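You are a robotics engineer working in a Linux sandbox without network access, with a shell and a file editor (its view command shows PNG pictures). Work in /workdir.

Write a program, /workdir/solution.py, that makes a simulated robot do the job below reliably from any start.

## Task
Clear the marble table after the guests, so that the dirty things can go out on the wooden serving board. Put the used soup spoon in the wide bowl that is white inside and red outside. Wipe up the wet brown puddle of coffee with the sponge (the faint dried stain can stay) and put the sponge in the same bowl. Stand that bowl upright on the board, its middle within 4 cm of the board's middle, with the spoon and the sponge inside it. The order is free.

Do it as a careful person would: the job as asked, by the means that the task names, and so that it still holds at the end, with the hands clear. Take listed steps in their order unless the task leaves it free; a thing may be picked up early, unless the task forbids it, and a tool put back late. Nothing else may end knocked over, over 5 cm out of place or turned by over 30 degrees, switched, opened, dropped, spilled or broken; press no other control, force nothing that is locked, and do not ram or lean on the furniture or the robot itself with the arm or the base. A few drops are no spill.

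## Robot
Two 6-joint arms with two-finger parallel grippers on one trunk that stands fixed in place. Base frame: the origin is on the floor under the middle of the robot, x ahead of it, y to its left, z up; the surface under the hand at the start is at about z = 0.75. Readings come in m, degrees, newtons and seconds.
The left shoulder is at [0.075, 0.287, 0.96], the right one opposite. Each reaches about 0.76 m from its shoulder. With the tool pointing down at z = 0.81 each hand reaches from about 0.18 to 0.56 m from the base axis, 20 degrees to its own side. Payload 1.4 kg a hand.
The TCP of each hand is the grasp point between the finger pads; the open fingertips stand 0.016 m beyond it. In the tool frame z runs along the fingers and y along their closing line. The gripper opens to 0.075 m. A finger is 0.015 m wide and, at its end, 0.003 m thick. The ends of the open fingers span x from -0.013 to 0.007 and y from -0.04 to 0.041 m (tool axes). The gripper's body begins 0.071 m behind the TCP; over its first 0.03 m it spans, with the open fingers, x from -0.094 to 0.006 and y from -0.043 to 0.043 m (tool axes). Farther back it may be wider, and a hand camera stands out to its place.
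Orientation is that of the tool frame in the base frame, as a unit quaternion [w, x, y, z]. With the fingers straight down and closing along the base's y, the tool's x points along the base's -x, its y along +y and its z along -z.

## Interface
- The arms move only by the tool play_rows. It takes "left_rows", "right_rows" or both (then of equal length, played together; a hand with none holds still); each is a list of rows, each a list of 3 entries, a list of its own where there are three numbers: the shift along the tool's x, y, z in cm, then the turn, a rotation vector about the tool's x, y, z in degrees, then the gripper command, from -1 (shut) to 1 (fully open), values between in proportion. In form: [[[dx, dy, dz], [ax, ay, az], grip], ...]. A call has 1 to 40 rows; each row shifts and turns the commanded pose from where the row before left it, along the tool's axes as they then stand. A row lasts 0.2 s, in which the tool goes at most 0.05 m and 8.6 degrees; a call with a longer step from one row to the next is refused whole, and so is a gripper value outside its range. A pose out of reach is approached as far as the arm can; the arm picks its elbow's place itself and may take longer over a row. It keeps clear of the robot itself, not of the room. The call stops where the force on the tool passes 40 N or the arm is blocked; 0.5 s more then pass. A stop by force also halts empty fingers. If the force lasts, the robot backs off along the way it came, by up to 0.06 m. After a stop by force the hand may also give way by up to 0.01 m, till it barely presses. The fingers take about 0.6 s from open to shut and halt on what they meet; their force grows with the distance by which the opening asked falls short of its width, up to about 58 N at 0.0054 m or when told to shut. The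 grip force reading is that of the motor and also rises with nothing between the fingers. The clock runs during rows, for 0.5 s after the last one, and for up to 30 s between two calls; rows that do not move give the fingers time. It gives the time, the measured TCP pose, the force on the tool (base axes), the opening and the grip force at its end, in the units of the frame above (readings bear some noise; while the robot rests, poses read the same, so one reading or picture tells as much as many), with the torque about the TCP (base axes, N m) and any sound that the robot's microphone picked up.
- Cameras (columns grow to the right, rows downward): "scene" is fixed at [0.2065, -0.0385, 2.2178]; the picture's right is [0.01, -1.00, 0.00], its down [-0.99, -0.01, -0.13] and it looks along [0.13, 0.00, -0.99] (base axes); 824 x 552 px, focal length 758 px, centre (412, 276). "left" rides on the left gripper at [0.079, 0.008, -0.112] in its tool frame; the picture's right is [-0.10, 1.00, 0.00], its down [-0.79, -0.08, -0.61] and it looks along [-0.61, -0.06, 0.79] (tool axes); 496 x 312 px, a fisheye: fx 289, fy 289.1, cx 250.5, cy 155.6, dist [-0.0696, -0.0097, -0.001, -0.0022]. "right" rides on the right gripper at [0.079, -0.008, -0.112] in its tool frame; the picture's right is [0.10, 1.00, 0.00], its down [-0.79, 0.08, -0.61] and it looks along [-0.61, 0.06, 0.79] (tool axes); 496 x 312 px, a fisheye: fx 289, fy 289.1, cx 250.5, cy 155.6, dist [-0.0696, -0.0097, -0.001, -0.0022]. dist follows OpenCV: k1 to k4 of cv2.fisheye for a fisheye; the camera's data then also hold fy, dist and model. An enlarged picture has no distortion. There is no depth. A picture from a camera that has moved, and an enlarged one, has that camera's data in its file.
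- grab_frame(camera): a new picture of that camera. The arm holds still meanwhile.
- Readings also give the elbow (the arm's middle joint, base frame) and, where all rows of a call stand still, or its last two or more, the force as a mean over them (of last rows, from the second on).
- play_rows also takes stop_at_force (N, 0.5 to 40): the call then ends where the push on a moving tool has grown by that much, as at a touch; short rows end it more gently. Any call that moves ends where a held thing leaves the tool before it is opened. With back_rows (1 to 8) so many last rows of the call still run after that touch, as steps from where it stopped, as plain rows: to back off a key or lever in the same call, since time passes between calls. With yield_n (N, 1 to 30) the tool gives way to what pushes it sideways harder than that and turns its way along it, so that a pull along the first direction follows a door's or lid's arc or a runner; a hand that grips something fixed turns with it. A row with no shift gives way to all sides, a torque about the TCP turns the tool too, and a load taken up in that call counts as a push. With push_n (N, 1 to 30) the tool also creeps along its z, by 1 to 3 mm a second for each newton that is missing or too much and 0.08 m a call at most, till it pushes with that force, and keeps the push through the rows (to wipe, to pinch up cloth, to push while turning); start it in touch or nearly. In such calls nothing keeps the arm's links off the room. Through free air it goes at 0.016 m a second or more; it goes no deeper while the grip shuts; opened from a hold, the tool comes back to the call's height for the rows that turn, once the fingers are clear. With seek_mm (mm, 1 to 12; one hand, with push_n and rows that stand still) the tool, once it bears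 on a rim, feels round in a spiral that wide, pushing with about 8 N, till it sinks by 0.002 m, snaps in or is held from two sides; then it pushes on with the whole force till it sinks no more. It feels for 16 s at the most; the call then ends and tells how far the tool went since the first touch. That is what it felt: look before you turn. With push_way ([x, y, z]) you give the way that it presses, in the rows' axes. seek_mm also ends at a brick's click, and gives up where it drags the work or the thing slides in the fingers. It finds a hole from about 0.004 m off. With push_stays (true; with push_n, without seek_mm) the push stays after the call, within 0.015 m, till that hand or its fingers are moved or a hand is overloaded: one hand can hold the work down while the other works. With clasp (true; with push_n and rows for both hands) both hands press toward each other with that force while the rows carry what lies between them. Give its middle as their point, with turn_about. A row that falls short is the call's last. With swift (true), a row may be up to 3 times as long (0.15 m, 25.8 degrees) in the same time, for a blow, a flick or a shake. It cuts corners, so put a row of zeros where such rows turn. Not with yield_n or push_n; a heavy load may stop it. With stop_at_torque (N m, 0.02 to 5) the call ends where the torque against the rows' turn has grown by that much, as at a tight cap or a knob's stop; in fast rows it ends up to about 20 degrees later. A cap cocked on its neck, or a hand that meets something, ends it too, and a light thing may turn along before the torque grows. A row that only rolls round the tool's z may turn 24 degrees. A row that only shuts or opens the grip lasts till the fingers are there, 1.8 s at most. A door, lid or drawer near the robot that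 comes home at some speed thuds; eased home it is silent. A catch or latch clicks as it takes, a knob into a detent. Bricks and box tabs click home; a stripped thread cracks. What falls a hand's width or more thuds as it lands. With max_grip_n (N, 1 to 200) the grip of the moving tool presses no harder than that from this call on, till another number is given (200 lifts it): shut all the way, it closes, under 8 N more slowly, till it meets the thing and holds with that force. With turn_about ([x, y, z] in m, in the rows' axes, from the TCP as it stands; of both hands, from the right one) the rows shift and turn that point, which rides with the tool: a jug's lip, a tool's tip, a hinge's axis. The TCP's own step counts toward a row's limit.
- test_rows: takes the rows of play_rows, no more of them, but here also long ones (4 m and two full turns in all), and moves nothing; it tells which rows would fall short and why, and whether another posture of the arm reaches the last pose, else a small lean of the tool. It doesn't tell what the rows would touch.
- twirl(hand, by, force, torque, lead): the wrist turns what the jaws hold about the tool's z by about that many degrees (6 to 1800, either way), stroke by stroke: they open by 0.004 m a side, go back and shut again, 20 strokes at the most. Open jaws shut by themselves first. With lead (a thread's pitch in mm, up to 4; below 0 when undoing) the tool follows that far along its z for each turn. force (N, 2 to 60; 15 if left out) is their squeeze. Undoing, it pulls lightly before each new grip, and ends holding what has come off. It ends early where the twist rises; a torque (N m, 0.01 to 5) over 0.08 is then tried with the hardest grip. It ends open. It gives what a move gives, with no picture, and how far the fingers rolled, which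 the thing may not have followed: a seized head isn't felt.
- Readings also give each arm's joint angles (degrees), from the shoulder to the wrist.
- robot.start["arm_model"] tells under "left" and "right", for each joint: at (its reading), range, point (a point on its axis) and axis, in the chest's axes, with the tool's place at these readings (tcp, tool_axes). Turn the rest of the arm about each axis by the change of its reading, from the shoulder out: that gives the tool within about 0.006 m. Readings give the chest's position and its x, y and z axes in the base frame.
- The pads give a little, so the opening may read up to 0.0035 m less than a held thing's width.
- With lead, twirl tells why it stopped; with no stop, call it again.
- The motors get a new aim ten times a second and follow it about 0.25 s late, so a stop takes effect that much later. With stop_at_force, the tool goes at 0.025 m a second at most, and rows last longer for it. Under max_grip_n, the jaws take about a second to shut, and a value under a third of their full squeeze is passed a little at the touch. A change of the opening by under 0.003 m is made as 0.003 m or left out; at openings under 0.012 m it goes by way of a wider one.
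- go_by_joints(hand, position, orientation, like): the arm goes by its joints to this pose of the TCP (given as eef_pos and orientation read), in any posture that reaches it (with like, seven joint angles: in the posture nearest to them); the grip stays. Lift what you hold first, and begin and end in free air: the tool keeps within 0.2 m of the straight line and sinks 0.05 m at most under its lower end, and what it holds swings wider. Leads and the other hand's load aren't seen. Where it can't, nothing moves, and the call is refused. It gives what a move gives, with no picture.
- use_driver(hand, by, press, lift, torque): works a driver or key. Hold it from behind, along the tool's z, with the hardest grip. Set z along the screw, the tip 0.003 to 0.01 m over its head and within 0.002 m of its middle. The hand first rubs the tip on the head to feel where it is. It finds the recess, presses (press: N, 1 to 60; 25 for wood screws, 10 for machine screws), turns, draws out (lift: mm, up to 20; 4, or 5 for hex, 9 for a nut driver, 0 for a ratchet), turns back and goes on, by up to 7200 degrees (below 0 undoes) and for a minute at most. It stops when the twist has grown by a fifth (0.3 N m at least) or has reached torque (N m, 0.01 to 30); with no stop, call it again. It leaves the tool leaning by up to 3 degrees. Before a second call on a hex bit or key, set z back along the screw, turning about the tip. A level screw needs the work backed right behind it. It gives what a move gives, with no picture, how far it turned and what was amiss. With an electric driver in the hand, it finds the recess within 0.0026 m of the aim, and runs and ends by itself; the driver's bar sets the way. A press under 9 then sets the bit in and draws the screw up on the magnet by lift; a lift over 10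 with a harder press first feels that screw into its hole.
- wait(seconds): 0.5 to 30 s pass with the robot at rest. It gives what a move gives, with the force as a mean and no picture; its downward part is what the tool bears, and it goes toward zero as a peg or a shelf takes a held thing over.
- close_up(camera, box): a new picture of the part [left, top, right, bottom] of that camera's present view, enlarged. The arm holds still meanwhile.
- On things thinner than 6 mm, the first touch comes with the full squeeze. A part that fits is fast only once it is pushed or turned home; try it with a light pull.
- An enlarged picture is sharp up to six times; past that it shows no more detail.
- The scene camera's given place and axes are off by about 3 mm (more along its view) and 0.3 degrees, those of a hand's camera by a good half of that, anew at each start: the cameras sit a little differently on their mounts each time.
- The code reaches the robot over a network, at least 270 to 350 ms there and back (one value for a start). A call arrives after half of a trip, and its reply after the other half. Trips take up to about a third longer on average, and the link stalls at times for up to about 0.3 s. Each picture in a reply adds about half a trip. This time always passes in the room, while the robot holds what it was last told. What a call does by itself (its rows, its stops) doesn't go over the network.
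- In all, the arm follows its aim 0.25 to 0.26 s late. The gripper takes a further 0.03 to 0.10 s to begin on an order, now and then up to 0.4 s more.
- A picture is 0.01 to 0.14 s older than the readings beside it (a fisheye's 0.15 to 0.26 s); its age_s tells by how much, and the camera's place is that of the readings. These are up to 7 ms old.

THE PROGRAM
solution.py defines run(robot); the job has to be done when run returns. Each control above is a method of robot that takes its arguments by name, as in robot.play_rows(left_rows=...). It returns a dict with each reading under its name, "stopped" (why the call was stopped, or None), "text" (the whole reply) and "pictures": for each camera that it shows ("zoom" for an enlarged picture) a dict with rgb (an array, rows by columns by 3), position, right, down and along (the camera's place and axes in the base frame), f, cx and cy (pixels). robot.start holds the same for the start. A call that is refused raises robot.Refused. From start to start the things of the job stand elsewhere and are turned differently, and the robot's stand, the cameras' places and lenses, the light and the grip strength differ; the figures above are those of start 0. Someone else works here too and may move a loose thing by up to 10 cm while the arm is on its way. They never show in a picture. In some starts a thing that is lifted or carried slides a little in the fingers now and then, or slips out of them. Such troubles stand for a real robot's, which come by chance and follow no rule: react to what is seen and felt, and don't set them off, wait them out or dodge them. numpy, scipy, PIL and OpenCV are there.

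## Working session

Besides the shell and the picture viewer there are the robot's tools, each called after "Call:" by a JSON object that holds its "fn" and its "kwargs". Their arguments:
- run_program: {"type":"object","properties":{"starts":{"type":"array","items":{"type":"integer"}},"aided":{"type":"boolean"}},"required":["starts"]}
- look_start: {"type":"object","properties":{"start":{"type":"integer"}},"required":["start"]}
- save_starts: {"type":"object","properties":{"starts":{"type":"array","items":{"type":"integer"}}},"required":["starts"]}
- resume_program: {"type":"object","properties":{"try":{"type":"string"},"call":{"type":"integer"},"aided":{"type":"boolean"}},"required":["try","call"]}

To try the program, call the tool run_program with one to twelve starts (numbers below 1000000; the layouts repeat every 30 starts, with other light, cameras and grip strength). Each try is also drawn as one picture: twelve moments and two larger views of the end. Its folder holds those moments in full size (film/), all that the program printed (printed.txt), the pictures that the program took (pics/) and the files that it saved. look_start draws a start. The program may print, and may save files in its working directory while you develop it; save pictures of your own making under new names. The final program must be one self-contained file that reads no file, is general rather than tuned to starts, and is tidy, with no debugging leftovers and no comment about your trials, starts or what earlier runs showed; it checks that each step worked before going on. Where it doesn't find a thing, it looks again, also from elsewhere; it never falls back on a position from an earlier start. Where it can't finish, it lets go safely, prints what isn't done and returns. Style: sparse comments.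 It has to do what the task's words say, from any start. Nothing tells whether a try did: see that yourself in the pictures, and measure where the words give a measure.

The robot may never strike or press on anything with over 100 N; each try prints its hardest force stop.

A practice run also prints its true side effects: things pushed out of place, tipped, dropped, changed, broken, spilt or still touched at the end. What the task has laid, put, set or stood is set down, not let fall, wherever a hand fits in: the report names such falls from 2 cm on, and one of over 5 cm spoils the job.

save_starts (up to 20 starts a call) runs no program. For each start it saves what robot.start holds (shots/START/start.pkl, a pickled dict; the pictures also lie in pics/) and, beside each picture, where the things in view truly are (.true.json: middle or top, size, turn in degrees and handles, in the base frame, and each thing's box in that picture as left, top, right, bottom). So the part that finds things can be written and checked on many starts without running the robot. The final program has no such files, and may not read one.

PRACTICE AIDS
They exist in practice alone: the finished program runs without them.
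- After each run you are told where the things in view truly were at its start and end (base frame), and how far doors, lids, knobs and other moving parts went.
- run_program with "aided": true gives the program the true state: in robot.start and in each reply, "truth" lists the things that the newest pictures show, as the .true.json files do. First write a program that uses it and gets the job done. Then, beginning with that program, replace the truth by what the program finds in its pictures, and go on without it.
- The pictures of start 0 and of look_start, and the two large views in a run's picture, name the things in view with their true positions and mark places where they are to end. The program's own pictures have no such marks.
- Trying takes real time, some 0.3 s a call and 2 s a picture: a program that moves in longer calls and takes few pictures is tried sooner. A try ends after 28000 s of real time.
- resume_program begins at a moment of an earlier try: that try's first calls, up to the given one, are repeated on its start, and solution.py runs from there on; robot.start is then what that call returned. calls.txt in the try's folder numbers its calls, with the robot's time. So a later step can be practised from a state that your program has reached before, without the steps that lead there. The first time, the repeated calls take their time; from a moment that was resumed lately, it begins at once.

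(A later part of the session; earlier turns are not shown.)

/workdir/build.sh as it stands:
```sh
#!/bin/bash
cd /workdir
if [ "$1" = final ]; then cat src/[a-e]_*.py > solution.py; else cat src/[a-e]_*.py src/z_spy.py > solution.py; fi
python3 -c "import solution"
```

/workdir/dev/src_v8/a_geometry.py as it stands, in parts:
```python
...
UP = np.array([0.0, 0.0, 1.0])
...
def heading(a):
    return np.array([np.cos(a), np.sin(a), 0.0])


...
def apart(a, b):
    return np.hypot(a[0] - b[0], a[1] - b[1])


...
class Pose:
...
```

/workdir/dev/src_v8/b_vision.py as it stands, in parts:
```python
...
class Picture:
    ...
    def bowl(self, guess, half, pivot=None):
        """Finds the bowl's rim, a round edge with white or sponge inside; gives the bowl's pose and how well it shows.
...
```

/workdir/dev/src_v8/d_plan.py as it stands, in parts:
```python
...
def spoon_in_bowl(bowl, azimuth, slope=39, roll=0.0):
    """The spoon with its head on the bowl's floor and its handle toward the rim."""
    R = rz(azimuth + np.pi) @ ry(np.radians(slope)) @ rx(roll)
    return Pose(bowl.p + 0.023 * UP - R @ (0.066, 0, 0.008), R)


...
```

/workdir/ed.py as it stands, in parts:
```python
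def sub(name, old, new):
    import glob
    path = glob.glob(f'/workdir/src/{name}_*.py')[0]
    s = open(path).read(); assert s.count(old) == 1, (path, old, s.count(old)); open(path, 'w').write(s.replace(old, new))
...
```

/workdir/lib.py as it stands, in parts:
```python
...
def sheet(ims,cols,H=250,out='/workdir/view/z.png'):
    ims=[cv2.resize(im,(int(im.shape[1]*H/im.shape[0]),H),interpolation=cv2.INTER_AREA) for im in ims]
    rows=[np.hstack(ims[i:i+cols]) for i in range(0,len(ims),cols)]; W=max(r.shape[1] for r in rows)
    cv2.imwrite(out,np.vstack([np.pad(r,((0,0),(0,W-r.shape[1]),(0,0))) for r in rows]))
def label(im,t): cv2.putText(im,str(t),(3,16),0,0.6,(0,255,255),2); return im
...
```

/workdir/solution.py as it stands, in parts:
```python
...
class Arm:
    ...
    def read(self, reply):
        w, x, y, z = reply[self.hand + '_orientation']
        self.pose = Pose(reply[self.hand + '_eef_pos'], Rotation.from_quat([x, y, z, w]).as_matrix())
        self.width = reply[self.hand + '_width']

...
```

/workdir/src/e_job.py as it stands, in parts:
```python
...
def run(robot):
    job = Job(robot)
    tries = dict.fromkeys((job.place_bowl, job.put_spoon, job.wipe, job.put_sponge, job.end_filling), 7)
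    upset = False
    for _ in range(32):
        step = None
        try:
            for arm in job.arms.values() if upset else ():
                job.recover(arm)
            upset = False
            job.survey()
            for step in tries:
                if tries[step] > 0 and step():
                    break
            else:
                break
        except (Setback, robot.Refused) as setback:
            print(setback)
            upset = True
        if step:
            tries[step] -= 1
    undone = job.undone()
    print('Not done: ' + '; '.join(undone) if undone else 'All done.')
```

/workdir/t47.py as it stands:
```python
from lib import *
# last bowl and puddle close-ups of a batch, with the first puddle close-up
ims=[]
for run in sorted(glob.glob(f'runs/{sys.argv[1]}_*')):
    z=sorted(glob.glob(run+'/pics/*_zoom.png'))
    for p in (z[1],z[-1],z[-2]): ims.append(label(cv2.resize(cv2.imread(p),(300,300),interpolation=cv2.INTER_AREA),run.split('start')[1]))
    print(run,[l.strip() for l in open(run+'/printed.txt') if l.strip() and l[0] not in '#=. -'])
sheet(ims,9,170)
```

```bash
cd /workdir && sed -n '/^#18 /,/== survey/p' runs/068_start259/printed.txt | head -60 | cut -c1-420
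```

```text
#18 58s r carry_to<place_bowl p[364 -165 873] err[1 1 2] rot[0.1 0.1 0.5] F[-2 1 -1] w10.3 g52 
TEXT ["right joints allow a turn about the tool's z of: [220.0, -20.0]"]
  drift [-5 38 1] [-7.2 -1.3 0.5] q [30 -18 154 2 -1 91] [30.0, -18.1, 0.0, 155.4, 7.7, 89.9, -90.3] margin 0.075
#19 60s r carry_to<place_bowl p[330 -195 875] err[1 1 3] rot[-0.1 -0.0 0.3] F[-1 1 -0] w10.3 g52 
#20 pic scene board_is_gone bowl[387 -161 844]t10y108
   board gone False
TEXT ["right joints allow a turn about the tool's z of: [220.0, -20.0]"]
  drift [-5 35 -1] [-6.7 -1.2 0.5] q [30 -11 159 -11 -1 91] [30.4, -11.4, 0.0, 160.6, -5.2, 89.8, -89.8] margin 0.055
#21 63s r line<place_bowl p[328 -193 844] err[0 2 2] rot[0.8 -0.7 0.5] F[0 -1 -1] w10.3 g52 
TEXT ["right joints allow a turn about the tool's z of: [220.0, -20.0]"]
  drift [-4 -8 -5] [2.5 -0.6 0.1] q [30 -9 161 -7 0 90] [30.6, -10.9, 0.0, 161.9, -7.6, 89.5, -89.3] margin 0.048
#22 65s r place_bowl<run p[327 -192 841] err[-1 4 3] rot[1.6 -1.1 0.5] F[-2 -1 6] w10.3 g52 
TEXT ["right joints allow a turn about the tool's z of: [220.0, -20.0]"]
  drift [-3 -8 -5] [2.5 -0.4 0.3] q [30 -9 161 -7 0 90] [30.5, -11.0, 0.0, 161.8, -7.5, 89.6, -89.3] margin 0.048
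#23 67s r jaws<let_go p[327 -192 842] err[-1 3 4] rot[1.5 -1.1 0.2] F[-1 -0 1] w46.2 g0 
TEXT ["right joints allow a turn about the tool's z of: [230.0, -20.0]"]
  drift [-2 7 2] [-0.3 -0.5 0.1] q [30 -44 155 33 0 90] [30.2, -44.9, 0.0, 156.2, 33.1, 89.3, -89.7] margin 0.071
#24 69s r line<place_bowl p[274 -224 918] err[-4 0 -2] rot[0.8 -0.1 0.4] F[-1 -1 -4] w46.2 g0 
TEXT ["right joints allow a turn about the tool's z of: [130.0, -120.0]"]
  drift [2 -3 3] [-0.2 0.1 -1.0] q [-47 -4 104 80 0 1] [-47.6, -4.6, 0.0, 105.4, 79.9, 89.4, -2.3] margin 0.009
#25 75s r travel<park p[198 -450 996] err[-3 -0 -4] rot[0.8 -0.1 0.6] F[-4 3 -2] w46.2 g0 
#26 pic scene survey bowl[386 -165 810]t0y101
#27 pic zoom look_into_bowl
#28 pic zoom survey
== survey {'bowl': ('[378 -162 768]', 0), 'board': ('[378 -166 750]', -1), 'sponge': ('[551 319 750]', 146), 'spoon': ('[310 55 750]', 51)} in  coffee 6163 sponge 
```

```bash
cd /workdir && cat > t56.py <<'E'
from lib import *
rows=[]
for run in sorted(sum((glob.glob(f'runs/{k}_*') for k in sys.argv[1:]),[])):
    T={}; a=b=None
    for line in open(run+'/printed.txt'):
        if ' pic ' not in line: continue
        for n,x,y,z in re.findall(r'(spoon|bowl|sponge)\[(\S+) (\S+) (\d+)\]',line): T[n]=np.array([x,y,z],float)
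        if 'survey' in line and len(T)==3 and apart(T['spoon'],T['bowl'])<95 and T['spoon'][2]>T['bowl'][2]:
            v=(round(apart(T['spoon'],T['bowl'])),int(T['spoon'][2]-T['bowl'][2]+42))
            if apart(T['sponge'],T['bowl'])<50: b=v+(round(apart(T['sponge'],T['bowl'])),int(T['sponge'][2]-T['bowl'][2]+42))
            else: a=v
    if a and b: rows.append((*a,*b,run[5:8]+run[-4:]))
A=np.array([r[:6] for r in rows]); print(len(A)); print(np.percentile(A,[0,10,50,90,100],axis=0))
print(sorted(rows,key=lambda r:-r[2])[:12])
E
python3 t56.py 056 057 059 060 063 066
```

```text
66
[[43.  58.  44.  58.   3.  49. ]
 [46.5 60.  49.5 61.   5.  52. ]
 [53.5 62.  59.  64.   9.  56. ]
 [65.  66.5 68.5 68.  15.  59. ]
 [71.  70.  74.  70.  29.  67. ]]
[(66, 67, 74, 70, 4, 52, '059t195'), (51, 62, 73, 69, 15, 50, '066t222'), (52, 62, 72, 69, 13, 50, '056t162'), (71, 70, 71, 70, 7, 58, '066t259'), (67, 67, 69, 68, 5, 54, '059t197'), (64, 66, 69, 68, 13, 59, '066t255'), (67, 67, 69, 68, 8, 52, '066t257'), (69, 68, 68, 68, 14, 50, '056t155'), (67, 67, 68, 68, 6, 54, '057t167'), (58, 64, 67, 68, 8, 49, '057t181'), (58, 64, 67, 66, 5, 52, '060t212'), (50, 61, 66, 67, 16, 51, '057t192')]
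```

```bash
cd /workdir && cat > /tmp/p.py <<'E'
from ed import *
sub('d','''    return Pose(bowl.p + 0.023 * UP - R @ (0.066, 0, 0.008), R)''','''    return Pose(bowl.p + 0.025 * UP - 0.008 * heading(azimuth) - R @ (0.066, 0, 0.008), R)''')
sub('e','''    for _ in range(32):
''','''    for rounds_left in range(36, 0, -1):
''')
sub('e','''            for step in tries:
''','''            for step in tries if rounds_left > 3 else ():
''')
E
PYTHONPATH=. python3 /tmp/p.py; ./build.sh; tail -28 src/e_job.py; timeout 500 python3 t42.py 0 24 | tail -5
```

```text
            arm.jaws(min(arm.width + 0.03, OPEN), max_grip_n=200)
            arm.follow(arm.goal.steps_to(arm.goal.back(0.06) + 0.02 * UP, 0.015), 0.0)
        arm.check_drift()


def run(robot):
    job = Job(robot)
    tries = dict.fromkeys((job.place_bowl, job.put_spoon, job.wipe, job.put_sponge, job.end_filling), 7)
    upset = False
    for rounds_left in range(36, 0, -1):
        step = None
        try:
            for arm in job.arms.values() if upset else ():
                job.recover(arm)
            upset = False
            job.survey()
            for step in tries if rounds_left > 3 else ():
                if tries[step] > 0 and step():
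                    break
            else:
                break
        except (Setback, robot.Refused) as setback:
            print(setback)
            upset = True
        if step:
            tries[step] -= 1
    undone = job.undone()
    print('Not done: ' + '; '.join(undone) if undone else 'All done.')
ok  19 L19 7s bowl->[549 153]@0 | place lower lay_a:spon rub lower | All done.
ok  20 L0 8s spoon->[340 65]@0 | place lay_a:spoo lower draw_ lay_a:spon rub lower | All done.
ok  21 L1 9s spoon->[421 79]@0 | place lay_a:spoo lower draw_ lay_a:spon rub lower | All done.
ok  22 L2 6s spoon->[307 -83]@1 | place lower lay_a:spon rub lower | All done.
ok  23 L3 6s spoon->[394 115]@0 | place lower lay_a:spon rub lower | All done.
```

Call:
{"fn": "run_program", "kwargs": {"starts": [270,271,273,275,277,279,282,285,287,289,223,225], "aided": true}}

```text
start 270: the program ran to its end; ended at 296 s after 169 calls; force stops 0; side effects: none; picture: runs/069_start270/film.png
truly, at the start (base frame, m): soup spoon middle [0.303, 0.024, 0.759], turned -121.0 degrees; noodle bowl middle [0.596, -0.012, 0.792], turned 85.0 degrees; sponge middle [0.676, 0.177, 0.766]; wooden serving board top [0.52, -0.222, 0.768], turned 176.0 degrees; wooden serving board middle [0.52, -0.222, 0.759], turned 176.0 degrees
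truly, at the end (base frame, m): soup spoon middle [0.567, -0.235, 0.829], turned -178.0 degrees; noodle bowl middle [0.519, -0.224, 0.81], turned 74.0 degrees; sponge middle [0.508, -0.214, 0.827]; wooden serving board top [0.52, -0.222, 0.768], turned 176.0 degrees
..................................................................................................................................................................................................................................................................................................................................................................................................................................................................................................................................................................................................................................................................................................................................................................................................................................................................................................................................................................................................................................................................................................................................................................................................................................................................................................................................................................................................................................................................................................................................................................................................................................................................................................................................................................................................................................................................................................................................................................................................................................................................................................................................................................................................................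.................................................................................................................................................................................................................................................................................................................................................................................

start 271: the program ran to its end; ended at 305 s after 166 calls; force stops 0; side effects: none; picture: runs/069_start271/film.png
truly, at the start (base frame, m): soup spoon middle [0.352, 0.027, 0.759], turned -54.0 degrees; noodle bowl middle [0.628, 0.006, 0.792], turned 126.0 degrees; sponge middle [0.688, 0.264, 0.766]; wooden serving board top [0.446, -0.249, 0.768], turned 2.0 degrees; wooden serving board middle [0.446, -0.249, 0.759], turned 2.0 degrees
truly, at the end (base frame, m): soup spoon middle [0.484, -0.245, 0.828], turned 174.0 degrees; noodle bowl middle [0.441, -0.243, 0.81], turned 113.0 degrees; sponge middle [0.438, -0.238, 0.827]; wooden serving board middle [0.446, -0.249, 0.759], turned 2.0 degrees
..........................................................................................................................................................................................................................................................................................................................................................................................................................................................................................................................................................................................................................................................................................................................................................................................................................................................................................................................................................................................................................................................................................................................................................................................................................................................................................................................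.........................................................................................................................................................................................................................................................................................................................................................................................................................................................................................................................................................................................................................................................................................................................................................................................................................................................................................................................................................................................................................................................................................................................................................................................................................................................................

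start 273: the program ran to its end; ended at 280 s after 160 calls; force stops 0; side effects: none; picture: runs/069_start273/film.png
truly, at the start (base frame, m): soup spoon middle [0.36, 0.072, 0.759], turned 55.0 degrees; noodle bowl middle [0.579, 0.045, 0.792], turned -2.0 degrees; sponge middle [0.582, 0.217, 0.766]; wooden serving board top [0.417, -0.249, 0.768], turned 18.0 degrees; wooden serving board middle [0.417, -0.249, 0.759], turned 18.0 degrees
truly, at the end (base frame, m): soup spoon middle [0.416, -0.205, 0.828], turned -88.0 degrees; noodle bowl middle [0.42, -0.247, 0.81], turned -37.0 degrees; sponge middle [0.414, -0.255, 0.829]; wooden serving board top [0.417, -0.249, 0.768], turned 18.0 degrees; wooden serving board middle [0.417, -0.249, 0.759], turned 18.0 degrees
........................................................................................................................................................................................................................................................................................................................................................................................................................................................................................................................................................................................................................................................................................................................................................................................................................................................................................................................................................................................................................................................................................................................................................................................................................................................................................................................................................................................................................................................................................................................................................................................................................................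...........................................................................................................................................................................................................................................................................................................................................................................................................................................................................................................................................................................................................................................................................................................................................................................................................................................................................................................................................................

start 275: the program ran to its end; ended at 304 s after 165 calls; force stops 0; side effects: none; picture: runs/069_start275/film.png
truly, at the start (base frame, m): soup spoon middle [0.333, 0.076, 0.759], turned 97.0 degrees; noodle bowl middle [0.654, 0.026, 0.792], turned 149.0 degrees; sponge middle [0.636, 0.245, 0.766]; wooden serving board top [0.551, -0.219, 0.768], turned 8.0 degrees; wooden serving board middle [0.551, -0.219, 0.759], turned 8.0 degrees
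truly, at the end (base frame, m): soup spoon middle [0.537, -0.14, 0.835], turned -81.0 degrees; noodle bowl middle [0.548, -0.206, 0.81], turned 137.0 degrees; sponge middle [0.554, -0.212, 0.823]; wooden serving board top [0.551, -0.219, 0.768], turned 8.0 degrees
....................................................................................................................................................................................................................................................................................................................................................................................................................................................................................................................................................................................................................................................................................................................................................................................................................................................................................................................................................................................................................................................................................................................................................................................................................................................................................................................................................................................................................................................................................................................................................................................................................................................................................................................................................................................................................................................................................................................................................................................................................................................................................................................................................................................................................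...............................................................................................................................................................................................................................................................................................................................................................................

start 277: the program ran to its end; ended at 302 s after 173 calls; force stops 0; side effects: none; picture: runs/069_start277/film.png
truly, at the start (base frame, m): soup spoon middle [0.411, 0.025, 0.759], turned 90.0 degrees; noodle bowl middle [0.553, 0.024, 0.792], turned -8.0 degrees; sponge middle [0.533, 0.215, 0.766]; wooden serving board top [0.414, -0.205, 0.768], turned 171.0 degrees; wooden serving board middle [0.414, -0.205, 0.759], turned 171.0 degrees
truly, at the end (base frame, m): soup spoon middle [0.458, -0.202, 0.829], turned 173.0 degrees; noodle bowl middle [0.409, -0.202, 0.81], turned -18.0 degrees; sponge middle [0.397, -0.205, 0.828]; wooden serving board top [0.414, -0.205, 0.768], turned 171.0 degrees; wooden serving board middle [0.414, -0.205, 0.759], turned 171.0 degrees
.................................................................................................................................................................................................................................................................................................................................................................................................................................................................................................................................................................................................................................................................................................................................................................................................................................................................................................................................................................................................................................................................................................................................................................................................................................................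..................................................................................................................................................................................................................................................................................................................................................................................................................................................................................................................................................................................................................................................................................................................................................................................................................................................................................................................................................................................................................................................................................................................................................................................................................................................................................................................................................

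start 279: the program ran to its end; ended at 311 s after 176 calls; force stops 0; side effects: none; picture: runs/069_start279/film.png
truly, at the start (base frame, m): soup spoon middle [0.391, -0.006, 0.759], turned -79.0 degrees; noodle bowl middle [0.54, -0.02, 0.792], turned 180.0 degrees; sponge middle [0.654, 0.158, 0.766]; wooden serving board top [0.404, -0.256, 0.768], turned 12.0 degrees; wooden serving board middle [0.404, -0.256, 0.759], turned 12.0 degrees
truly, at the end (base frame, m): soup spoon middle [0.46, -0.245, 0.831], turned -169.0 degrees; noodle bowl middle [0.404, -0.255, 0.81], turned 172.0 degrees; sponge middle [0.407, -0.263, 0.821]; wooden serving board top [0.404, -0.256, 0.768], turned 12.0 degrees; wooden serving board middle [0.404, -0.256, 0.759], turned 12.0 degrees
....................................................................................................................................................................................................................................................................................................................................................................................................................................................................................................................................................................................................................................................................................................................................................................................................................................................................................................................................................................................................................................................................................................................................................................................................................................................................................................................................................................................................................................................................................................................................................................................................................................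...............................................................................................................................................................................................................................................................................................................................................................................................................................................................................................................................................................................................................................................................................................................................................................................................................................................................................................................................................................

start 282: the program ran to its end; ended at 266 s after 144 calls; force stops 0; side effects: none; picture: runs/069_start282/film.png
truly, at the start (base frame, m): soup spoon middle [0.399, -0.092, 0.759], turned -64.0 degrees; noodle bowl middle [0.545, 0.028, 0.792], turned 44.0 degrees; sponge middle [0.476, 0.289, 0.766]; wooden serving board top [0.73, -0.114, 0.768], turned -125.0 degrees
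truly, at the end (base frame, m): soup spoon middle [0.769, -0.069, 0.831], turned -132.0 degrees; noodle bowl middle [0.73, -0.107, 0.81], turned 25.0 degrees; sponge middle [0.737, -0.11, 0.82]; wooden serving board top [0.73, -0.114, 0.768], turned -125.0 degrees
....................................................................................................................................................................................................................................................................................................................................................................................................................................................................................................................................................................................................................................................................................................................................................................................................................................................................................................................................................................................................................................................................................................................................................................................................................................................................................................................................................................................................................................................................................................................................................................................................................................................................................................................................................................................................................................................................................................................................................................................................................................................................................................................................................................................................................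...............................................................................................................................................................................................................................................................................................................................................................................

start 285: the program ran to its end; ended at 334 s after 185 calls; force stops 0; side effects: none; picture: runs/069_start285/film.png
truly, at the start (base frame, m): soup spoon middle [0.357, 0.001, 0.759], turned 55.0 degrees; noodle bowl middle [0.665, 0.027, 0.792], turned 173.0 degrees; sponge middle [0.642, 0.261, 0.766]; wooden serving board top [0.556, -0.204, 0.768], turned 6.0 degrees; wooden serving board middle [0.556, -0.204, 0.759], turned 6.0 degrees
truly, at the end (base frame, m): soup spoon middle [0.545, -0.153, 0.829], turned -77.0 degrees; noodle bowl middle [0.557, -0.199, 0.81], turned 160.0 degrees; sponge middle [0.565, -0.204, 0.828]; wooden serving board top [0.556, -0.204, 0.768], turned 6.0 degrees
................................................................................................................................................................................................................................................................................................................................................................................................................................................................................................................................................................................................................................................................................................................................................................................................................................................................................................................................................................................................................................................................................................................................................................................................................................................................................................................................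...................................................................................................................................................................................................................................................................................................................................................................................................................................................................................................................................................................................................................................................................................................................................................................................................................................................................................................................................................................................................................................................................................................................................................................................................................................................................

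start 287: the program ran to its end; ended at 340 s after 180 calls; force stops 0; side effects: none; picture: runs/069_start287/film.png
truly, at the start (base frame, m): soup spoon middle [0.328, 0.057, 0.759], turned 107.0 degrees; noodle bowl middle [0.583, 0.002, 0.792], turned 8.0 degrees; sponge middle [0.695, 0.217, 0.766]; wooden serving board top [0.395, -0.22, 0.768], turned -9.0 degrees; wooden serving board middle [0.395, -0.22, 0.759], turned -9.0 degrees
truly, at the end (base frame, m): soup spoon middle [0.404, -0.152, 0.834], turned -97.0 degrees; noodle bowl middle [0.395, -0.214, 0.81], turned -6.0 degrees; sponge middle [0.4, -0.221, 0.831]; wooden serving board top [0.395, -0.22, 0.768], turned -9.0 degrees; wooden serving board middle [0.395, -0.22, 0.759], turned -9.0 degrees
.............................................................................................................................................................................................................................................................................................................................................................................................................................................................................................................................................................................................................................................................................................................................................................................................................................................................................................................................................................................................................................................................................................................................................................................................................................................................................................................................................................................................................................................................................................................................................................................................................................................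......................................................................................................................................................................................................................................................................................................................................................................................................................................................................................................................................................................................................................................................................................................................................................................................................................................................................................................................................................

start 289: the program ran to its end; ended at 340 s after 188 calls; force stops 0; side effects: none; picture: runs/069_start289/film.png
truly, at the start (base frame, m): soup spoon middle [0.318, 0.05, 0.759], turned 51.0 degrees; noodle bowl middle [0.584, 0.066, 0.792], turned 99.0 degrees; sponge middle [0.558, 0.312, 0.766]; wooden serving board top [0.389, -0.171, 0.768], turned 178.0 degrees; wooden serving board middle [0.389, -0.171, 0.759], turned 178.0 degrees
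truly, at the end (base frame, m): soup spoon middle [0.421, -0.208, 0.832], turned 132.0 degrees; noodle bowl middle [0.379, -0.166, 0.81], turned 80.0 degrees; sponge middle [0.374, -0.163, 0.826]; wooden serving board middle [0.389, -0.171, 0.759], turned 178.0 degrees
...............................................................................................................................................................................................................................................................................................................................................................................................................................................................................................................................................................................................................................................................................................................................................................................................................................................................................................................................................................................................................................................................................................................................................................................................................................................................................................................................................................................................................................................................................................................................................................................................................................................................................................................................................................................................................................................................................................................................................................................................................................................................................................................................................................................................................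....................................................................................................................................................................................................................................................................................................................................................................................

start 223: the program ran to its end; ended at 300 s after 165 calls; force stops 0; side effects: none; picture: runs/069_start223/film.png
truly, at the start (base frame, m): soup spoon middle [0.381, 0.059, 0.759], turned 165.0 degrees; noodle bowl middle [0.602, -0.002, 0.792], turned -7.0 degrees; sponge middle [0.597, 0.299, 0.766]; wooden serving board top [0.448, -0.256, 0.768], turned -172.0 degrees; wooden serving board middle [0.448, -0.256, 0.759], turned -172.0 degrees
truly, at the end (base frame, m): soup spoon middle [0.497, -0.221, 0.832], turned -166.0 degrees; noodle bowl middle [0.447, -0.25, 0.81], turned -13.0 degrees; sponge middle [0.442, -0.255, 0.823]; wooden serving board top [0.448, -0.256, 0.768], turned -172.0 degrees; wooden serving board middle [0.448, -0.256, 0.759], turned -172.0 degrees
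................................................................................................................................................................................................................................................................................................................................................................................................................................................................................................................................................................................................................................................................................................................................................................................................................................................................................................................................................................................................................................................................................................................................................................................................................................................................................................................................................................................................................................................................................................................................................................................................................................................................................................................................................................................................................................................................................................................................................................................................................................................................................................................................................................................................................................................................................................................................................................................................................................................................................................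...................................................................................................

start 225: the program ran to its end; ended at 295 s after 165 calls; force stops 0; side effects: none; picture: runs/069_start225/film.png
truly, at the start (base frame, m): soup spoon middle [0.357, 0.001, 0.759], turned 55.0 degrees; noodle bowl middle [0.665, 0.027, 0.792], turned 173.0 degrees; sponge middle [0.642, 0.261, 0.766]; wooden serving board top [0.556, -0.204, 0.768], turned 6.0 degrees; wooden serving board middle [0.556, -0.204, 0.759], turned 6.0 degrees
truly, at the end (base frame, m): soup spoon middle [0.531, -0.138, 0.833], turned -79.0 degrees; noodle bowl middle [0.551, -0.196, 0.81], turned 162.0 degrees; sponge middle [0.559, -0.204, 0.825]
.................................................................................................................................................................................................................................................................................................................................................................................................................................................................................................................................................................................................................................................................................................................................................................................................................................................................................................................................................................................................................................................................................................................................................................................................................................................................................................................................................................................................................................................................................................................................................................................................................................................................................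..................................................................................................................................................................................................................................................................................................................................................................................................................................................................................................................................................................................................................................................................................................................................................................................................................................................................................................................
```

```bash
cd /workdir && python3 t56.py 069; python3 t47.py 069; cp -r src dev/src_v9; ./build.sh final; awk 'length>120' solution.py; python3 - <<'E'
import ast,re
src=open('/workdir/solution.py').read(); t=ast.parse(src)
names={n.name for n in ast.walk(t) if isinstance(n,(ast.FunctionDef,ast.ClassDef))}|{x.id for n in t.body if isinstance(n,ast.Assign) for tg in n.targets for x in ast.walk(tg) if isinstance(x,ast.Name)}|{(a.asname or a.name) for n in t.body if isinstance(n,(ast.Import,ast.ImportFrom)) for a in n.names}
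print([n for n in names if len(re.findall(rf'\b{n}\b',src))<2], len(src.splitlines()))
for f in ast.walk(t):
    if isinstance(f,ast.FunctionDef):
        st={x.id for x in ast.walk(f) if isinstance(x,ast.Name) and isinstance(x.ctx,ast.Store)}|{a.arg for a in f.args.args}
        ld={x.id for x in ast.walk(f) if isinstance(x,ast.Name) and isinstance(x.ctx,ast.Load)}
        if st-ld-{'_','self'}: print(f.name,st-ld)
E
grep -n '#' solution.py | grep -v -- '-----'; grep -nE 'open\(|truth|pickle|print' solution.py
```

```text
12
[[42.  59.  42.  60.   6.  52. ]
 [42.1 59.  43.5 60.1  6.1 53.2]
 [45.5 60.  55.5 63.   9.  58.5]
 [60.9 65.  62.8 65.9 11.9 60.9]
 [65.  67.  67.  67.  15.  63. ]]
[(65, 67, 67, 67, 8, 55, '069t275'), (61, 65, 63, 66, 9, 63, '069t287'), (60, 65, 61, 65, 11, 57, '069t225'), (59, 64, 59, 64, 6, 58, '069t289'), (45, 60, 58, 64, 7, 55, '069t223'), (43, 59, 57, 63, 9, 53, '069t279'), (46, 60, 54, 63, 8, 52, '069t282'), (42, 59, 49, 61, 15, 59, '069t270'), (43, 59, 49, 61, 12, 60, '069t277'), (47, 61, 48, 61, 9, 60, '069t285'), (43, 60, 43, 60, 6, 59, '069t271'), (42, 60, 42, 60, 10, 61, '069t273')]
runs/069_start223 ['the left arm was stopped: stopped in row 9 (left hand): the held thing left the tool; the commanded pose is now the measured one', 'All done.']
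runs/069_start225 ['All done.']
runs/069_start270 ['All done.']
runs/069_start271 ['All done.']
runs/069_start273 ['All done.']
runs/069_start275 ['the spoon is not where it was', 'All done.']
runs/069_start277 ['All done.']
runs/069_start279 ['the bowl is not where it was', 'All done.']
runs/069_start282 ['All done.']
runs/069_start285 ['All done.']
runs/069_start287 ['the spoon is not where it was', 'All done.']
runs/069_start289 ['the spoon is not where it was', 'All done.']
['__matmul__', 'run', '__add__'] 1114
152:# Each thing is a list of convex parts, given by points round the middle of its underside.
432:        # A row that is well out of reach ends the call, but stays the commanded pose.
513:# A plan starts with its ease: 1 leaves room to spare, 0 or less cannot be done.
525:# The spoon's handle arches highest near the neck, so it lies deepest between the fingers there.
935:                # The wall thickens toward the rim, so a growing width tells how far the bowl has slid down.
937:                # Coming down onto each stop lets the joints' friction bear part of the load.
1084:            print(setback)
1109:            print(setback)
1114:    print('Not done: ' + '; '.join(undone) if undone else 'All done.')
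```

View /workdir/view/z.png

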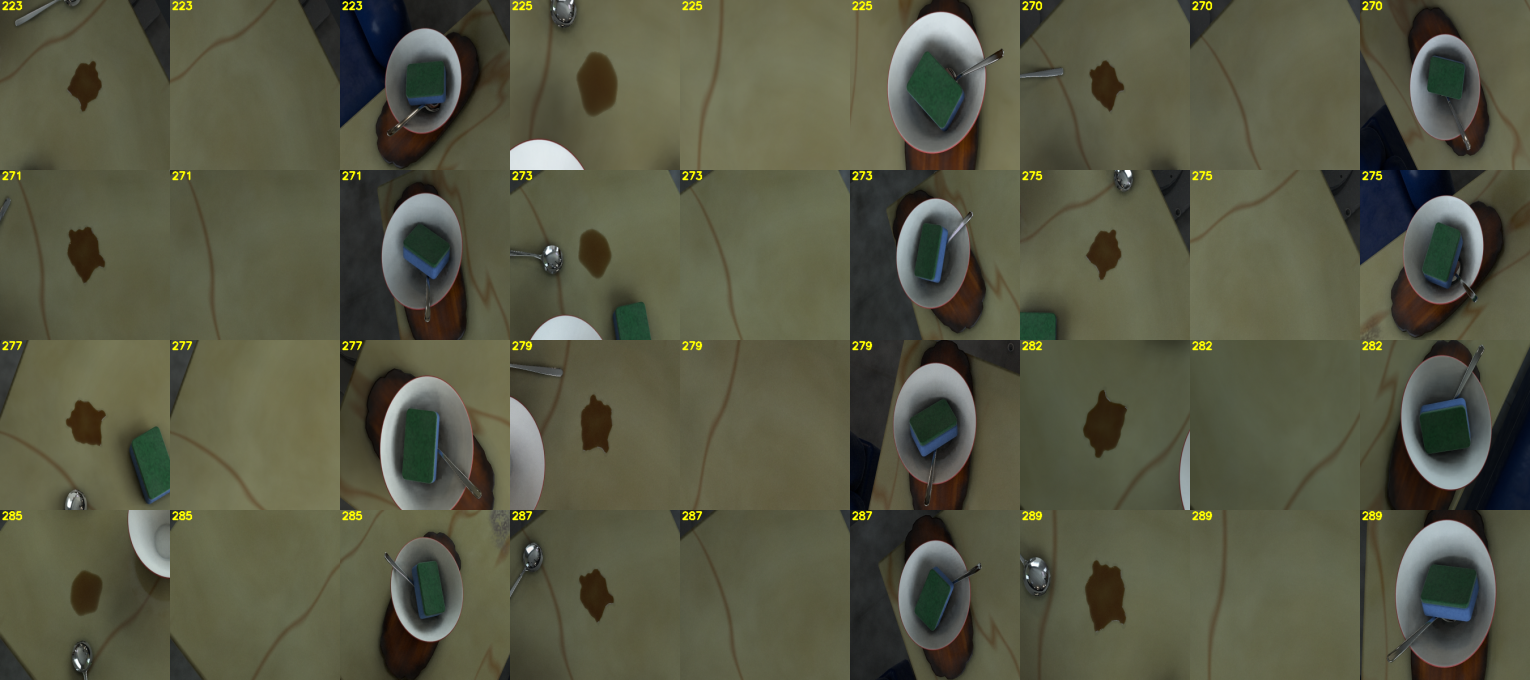

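Call:
{"fn": "run_program", "kwargs": {"starts": [20,21,22,23,24,25,26,27,28,29], "aided": false}}

```text
start 20: the program ran to its end; ended at 312 s after 184 calls; force stops 0; side effects: none; picture: runs/070_start20/film.png
truly, at the start (base frame, m): soup spoon middle [0.314, -0.058, 0.759], turned 178.0 degrees; noodle bowl middle [0.585, -0.097, 0.792], turned 136.0 degrees; sponge middle [0.63, 0.165, 0.766]; wooden serving board top [0.424, -0.369, 0.768], turned -172.0 degrees; wooden serving board middle [0.424, -0.369, 0.759], turned -172.0 degrees
truly, at the end (base frame, m): soup spoon middle [0.471, -0.37, 0.83], turned 179.0 degrees; noodle bowl middle [0.421, -0.381, 0.81], turned 104.0 degrees; sponge middle [0.412, -0.39, 0.827]; wooden serving board top [0.424, -0.369, 0.768], turned -172.0 degrees; wooden serving board middle [0.424, -0.369, 0.759], turned -172.0 degrees
the right arm was stopped: stopped in row 8 (right hand): the held thing left the tool; the commanded pose is now the measured one
All done.

start 21: the program ran to its end; ended at 273 s after 156 calls; force stops 0; side effects: none; picture: runs/070_start21/film.png
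truly, at the start (base frame, m): soup spoon middle [0.314, 0.01, 0.759], turned 117.0 degrees; noodle bowl middle [0.58, -0.028, 0.792], turned -93.0 degrees; sponge middle [0.608, 0.309, 0.766]; wooden serving board top [0.529, -0.312, 0.768], turned -172.0 degrees; wooden serving board middle [0.529, -0.312, 0.759], turned -172.0 degrees
truly, at the end (base frame, m): soup spoon middle [0.572, -0.309, 0.828], turned 176.0 degrees; noodle bowl middle [0.525, -0.311, 0.81], turned -118.0 degrees; sponge middle [0.524, -0.304, 0.825]; wooden serving board top [0.529, -0.312, 0.768], turned -172.0 degrees; wooden serving board middle [0.529, -0.312, 0.759], turned -172.0 degrees
All done.

start 22: the program ran to its end; ended at 274 s after 158 calls; force stops 0; side effects: none; picture: runs/070_start22/film.png
truly, at the start (base frame, m): soup spoon middle [0.324, 0.009, 0.759], turned 78.0 degrees; noodle bowl middle [0.617, -0.007, 0.792], turned -9.0 degrees; sponge middle [0.636, 0.211, 0.766]; wooden serving board top [0.52, -0.264, 0.768], turned -158.0 degrees; wooden serving board middle [0.52, -0.264, 0.759], turned -158.0 degrees
truly, at the end (base frame, m): soup spoon middle [0.527, -0.202, 0.833], turned -107.0 degrees; noodle bowl middle [0.532, -0.264, 0.81], turned -41.0 degrees; sponge middle [0.535, -0.27, 0.822]; wooden serving board top [0.52, -0.264, 0.768], turned -158.0 degrees; wooden serving board middle [0.52, -0.264, 0.759], turned -158.0 degrees
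All done.

start 23: the program ran to its end; ended at 250 s after 153 calls; force stops 0; side effects: none; picture: runs/070_start23/film.png
truly, at the start (base frame, m): soup spoon middle [0.374, -0.036, 0.759], turned 109.0 degrees; noodle bowl middle [0.632, -0.102, 0.792], turned 53.0 degrees; sponge middle [0.45, 0.223, 0.766]; wooden serving board top [0.502, -0.361, 0.768], turned 4.0 degrees; wooden serving board middle [0.502, -0.361, 0.759], turned 4.0 degrees
truly, at the end (base frame, m): soup spoon middle [0.552, -0.359, 0.828], turned -178.0 degrees; noodle bowl middle [0.507, -0.356, 0.81], turned 17.0 degrees; sponge middle [0.506, -0.351, 0.825]; wooden serving board top [0.502, -0.361, 0.768], turned 4.0 degrees; wooden serving board middle [0.502, -0.361, 0.759], turned 4.0 degrees
All done.

start 24: the program ran to its end; ended at 280 s after 158 calls; force stops 0; side effects: none; picture: runs/070_start24/film.png
truly, at the start (base frame, m): soup spoon middle [0.326, -0.054, 0.759], turned 82.0 degrees; noodle bowl middle [0.629, -0.017, 0.792], turned 105.0 degrees; sponge middle [0.593, 0.183, 0.766]; wooden serving board top [0.381, -0.324, 0.768], turned 11.0 degrees; wooden serving board middle [0.381, -0.324, 0.759], turned 11.0 degrees
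truly, at the end (base frame, m): soup spoon middle [0.408, -0.379, 0.832], turned 92.0 degrees; noodle bowl middle [0.384, -0.325, 0.81], turned 83.0 degrees; sponge middle [0.377, -0.318, 0.823]; wooden serving board top [0.381, -0.324, 0.768], turned 11.0 degrees; wooden serving board middle [0.381, -0.324, 0.759], turned 11.0 degrees
All done.

start 25: the program ran to its end; ended at 269 s after 153 calls; force stops 0; side effects: none; picture: runs/070_start25/film.png
truly, at the start (base frame, m): soup spoon middle [0.327, 0.008, 0.759], turned -81.0 degrees; noodle bowl middle [0.578, -0.012, 0.792], turned -1.0 degrees; sponge middle [0.553, 0.244, 0.766]; wooden serving board top [0.486, -0.288, 0.768], turned -31.0 degrees; wooden serving board middle [0.486, -0.288, 0.759], turned -31.0 degrees
truly, at the end (base frame, m): soup spoon middle [0.534, -0.282, 0.828], turned -174.0 degrees; noodle bowl middle [0.49, -0.287, 0.81], turned -32.0 degrees; sponge middle [0.481, -0.282, 0.829]; wooden serving board top [0.486, -0.288, 0.768], turned -31.0 degrees; wooden serving board middle [0.486, -0.288, 0.759], turned -31.0 degrees
All done.

start 26: the program ran to its end; ended at 257 s after 155 calls; force stops 0; side effects: none; picture: runs/070_start26/film.png
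truly, at the start (base frame, m): soup spoon middle [0.315, -0.026, 0.759], turned -100.0 degrees; noodle bowl middle [0.652, -0.071, 0.792], turned -67.0 degrees; sponge middle [0.509, 0.292, 0.766]; wooden serving board top [0.399, -0.315, 0.768], turned 172.0 degrees; wooden serving board middle [0.399, -0.315, 0.759], turned 172.0 degrees
truly, at the end (base frame, m): soup spoon middle [0.442, -0.301, 0.828], turned 180.0 degrees; noodle bowl middle [0.397, -0.307, 0.81], turned -98.0 degrees; sponge middle [0.395, -0.313, 0.827]; wooden serving board top [0.399, -0.315, 0.768], turned 172.0 degrees; wooden serving board middle [0.399, -0.315, 0.759], turned 172.0 degrees
All done.

start 27: the program ran to its end; ended at 300 s after 174 calls; force stops 0; side effects: none; picture: runs/070_start27/film.png
truly, at the start (base frame, m): soup spoon middle [0.436, 0.059, 0.759], turned -49.0 degrees; noodle bowl middle [0.655, 0.068, 0.792], turned 178.0 degrees; sponge middle [0.614, 0.344, 0.766]; wooden serving board top [0.512, -0.217, 0.768], turned 100.0 degrees; wooden serving board middle [0.512, -0.217, 0.759], turned 100.0 degrees
truly, at the end (base frame, m): soup spoon middle [0.507, -0.163, 0.83], turned -100.0 degrees; noodle bowl middle [0.516, -0.215, 0.81], turned 150.0 degrees; sponge middle [0.522, -0.223, 0.825]
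All done.

start 28: the program ran to its end; ended at 277 s after 153 calls; force stops 0; side effects: none; picture: runs/070_start28/film.png
truly, at the start (base frame, m): soup spoon middle [0.267, 0.058, 0.759], turned -84.0 degrees; noodle bowl middle [0.558, -0.022, 0.792], turned -14.0 degrees; sponge middle [0.546, 0.235, 0.766]; wooden serving board top [0.398, -0.286, 0.768], turned 162.0 degrees; wooden serving board middle [0.398, -0.286, 0.759], turned 162.0 degrees
truly, at the end (base frame, m): soup spoon middle [0.448, -0.302, 0.831], turned -178.0 degrees; noodle bowl middle [0.396, -0.286, 0.81], turned -45.0 degrees; sponge middle [0.389, -0.279, 0.825]; wooden serving board middle [0.398, -0.286, 0.759], turned 162.0 degrees
All done.

start 29: the program ran to its end; ended at 420 s after 222 calls; force stops 0; side effects: none; picture: runs/070_start29/film.png
truly, at the start (base frame, m): soup spoon middle [0.318, -0.033, 0.759], turned -75.0 degrees; noodle bowl middle [0.648, -0.014, 0.792], turned 11.0 degrees; sponge middle [0.631, 0.156, 0.766]; wooden serving board top [0.491, -0.283, 0.768], turned -21.0 degrees; wooden serving board middle [0.491, -0.283, 0.759], turned -21.0 degrees
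truly, at the end (base frame, m): soup spoon middle [0.551, -0.267, 0.831], turned 174.0 degrees; noodle bowl middle [0.498, -0.273, 0.81], turned -19.0 degrees; sponge middle [0.489, -0.277, 0.826]; wooden serving board top [0.491, -0.283, 0.768], turned -21.0 degrees; wooden serving board middle [0.491, -0.283, 0.759], turned -21.0 degrees
the right arm was stopped: stopped in row 6 (right hand): the held thing left the tool; the commanded pose is now the measured one
the right arm was stopped: stopped in row 4 (right hand): the held thing left the tool; the commanded pose is now the measured one
All done.
```

```bash
cd /workdir && python3 t47.py 070; cmp solution.py runs/070_start20/solution.py && echo same; python3 - <<'E'
import numpy as np
B={20:((.421,-.381),(.424,-.369),(.471,-.37)),21:((.525,-.311),(.529,-.312),(.572,-.309)),22:((.532,-.264),(.52,-.264),(.527,-.202)),23:((.507,-.356),(.502,-.361),(.552,-.359)),24:((.384,-.325),(.381,-.324),(.408,-.379)),25:((.49,-.287),(.486,-.288),(.534,-.282)),26:((.397,-.307),(.399,-.315),(.442,-.301)),27:((.516,-.215),(.512,-.217),(.507,-.163)),28:((.396,-.286),(.398,-.286),(.448,-.302)),29:((.498,-.273),(.491,-.283),(.551,-.267))}
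for k,(b,o,s) in B.items(): print(k, 'bowl-board mm', round(1000*np.hypot(*np.subtract(b,o))), 'spoon-bowl', round(1000*np.hypot(*np.subtract(b,s))))
E
for s in 20 29; do ls runs/070_start$s/pics | grep -E 'scene.png' | tr '\n' ' '; echo; grep -n -iE 'stop|left the' runs/070_start$s/calls.txt; done
```

```text
runs/070_start20 ['the right arm was stopped: stopped in row 8 (right hand): the held thing left the tool; the commanded pose is now the measured one', 'All done.']
runs/070_start21 ['All done.']
runs/070_start22 ['All done.']
runs/070_start23 ['All done.']
runs/070_start24 ['All done.']
runs/070_start25 ['All done.']
runs/070_start26 ['All done.']
runs/070_start27 ['All done.']
runs/070_start28 ['All done.']
runs/070_start29 ['the right arm was stopped: stopped in row 6 (right hand): the held thing left the tool; the commanded pose is now the measured one', 'the right arm was stopped: stopped in row 4 (right hand): the held thing left the tool; the commanded pose is now the measured one', 'All done.']
same
20 bowl-board mm 12 spoon-bowl 51
21 bowl-board mm 4 spoon-bowl 47
22 bowl-board mm 12 spoon-bowl 62
23 bowl-board mm 7 spoon-bowl 45
24 bowl-board mm 3 spoon-bowl 59
25 bowl-board mm 4 spoon-bowl 44
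26 bowl-board mm 8 spoon-bowl 45
27 bowl-board mm 4 spoon-bowl 53
28 bowl-board mm 2 spoon-bowl 54
29 bowl-board mm 12 spoon-bowl 53
000_scene.png 004_scene.png 009_scene.png 030_scene.png 038_scene.png 058_scene.png 075_scene.png 099_scene.png 115_scene.png 165_scene.png 187_scene.png 214_scene.png 
000_scene.png 004_scene.png 009_scene.png 030_scene.png 038_scene.png 059_scene.png 086_scene.png 104_scene.png 120_scene.png 141_scene.png 157_scene.png 207_scene.png 228_scene.png 255_scene.png 
```

View /workdir/view/z.png

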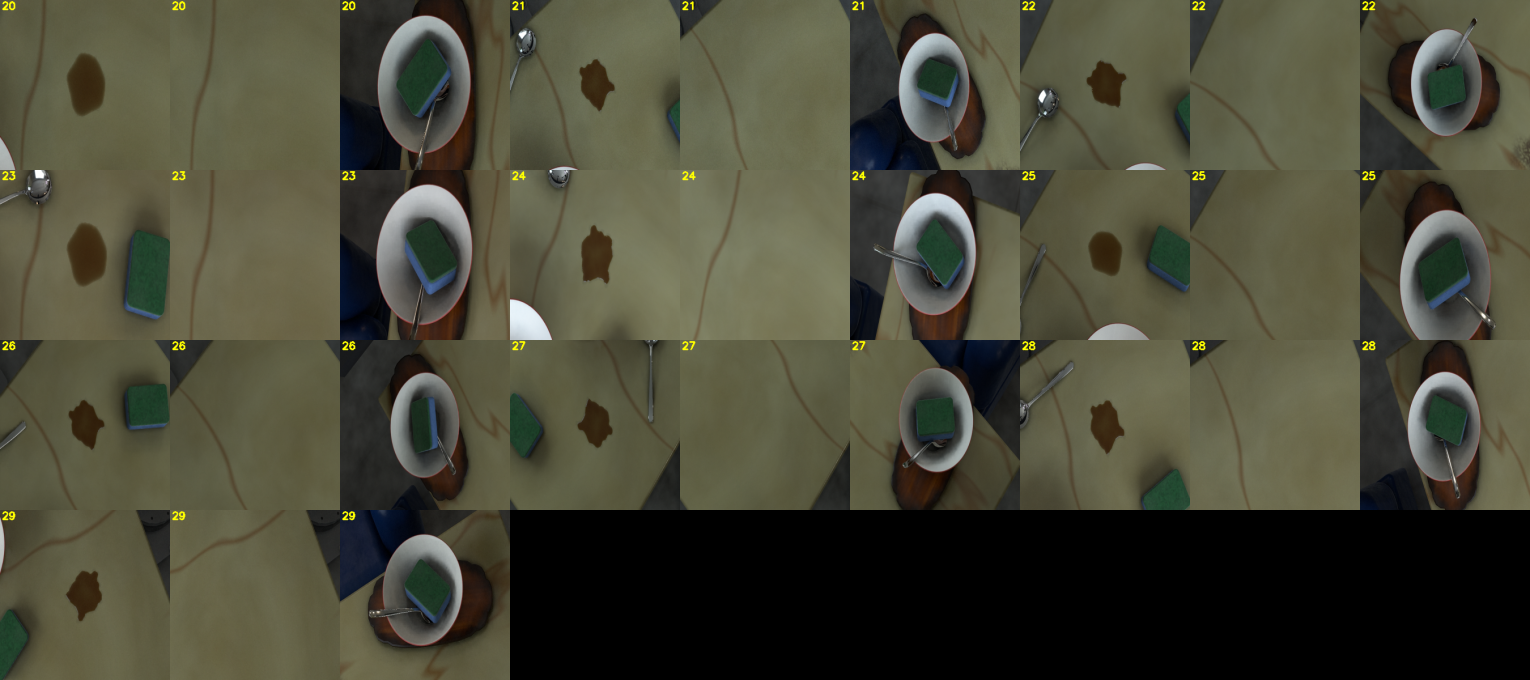

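```bash
cd /workdir && python3 - <<'E'
from lib import *
ims=[]
for s,ns in ((20,'030 058 075 099 115 165'),(29,'030 059 086 104 120 141 157 207')):
    for n in ns.split():
        ims.append(label(cv2.imread(f'runs/070_start{s}/pics/{n}_scene.png'),f'{s}:{n}'))
    if s==20: ims+= [np.zeros_like(ims[0])]*2
sheet(ims,4,250)
E
ls runs/070_start20/pics | grep png | sed 's/.png//' | tr '\n' ' ' | cut -c1-700; echo; ls runs/070_start29/pics | grep png | sed 's/.png//' | tr '\n' ' ' | cut -c1-900
```

```text
000_left 000_right 000_scene 004_scene 005_zoom 006_zoom 009_scene 011_right 014_right 030_scene 038_scene 039_zoom 040_zoom 044_right 046_right 058_scene 059_zoom 060_zoom 064_right 066_right 075_scene 076_right 078_right 099_scene 100_zoom 101_zoom 105_left 107_left 115_scene 116_zoom 117_zoom 120_left 123_left 125_left 160_left 162_left 165_scene 166_zoom 167_zoom 170_right 172_right 174_right 177_right 187_scene 188_right 190_right 208_right 211_right 214_scene 215_zoom 216_zoom 

000_left 000_right 000_scene 004_scene 005_zoom 006_zoom 009_scene 011_right 014_right 030_scene 038_scene 039_zoom 040_zoom 044_right 046_right 059_scene 060_zoom 061_zoom 065_left 067_left 086_scene 087_zoom 088_zoom 092_right 094_right 104_scene 105_zoom 106_zoom 110_right 112_right 120_scene 121_right 123_right 141_scene 142_zoom 143_zoom 146_left 149_left 157_scene 158_zoom 159_zoom 162_left 164_left 202_left 204_left 207_scene 208_zoom 209_zoom 212_right 214_right 216_right 218_right 228_scene 229_right 231_right 250_right 252_right 255_scene 256_zoom 257_zoom 
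```

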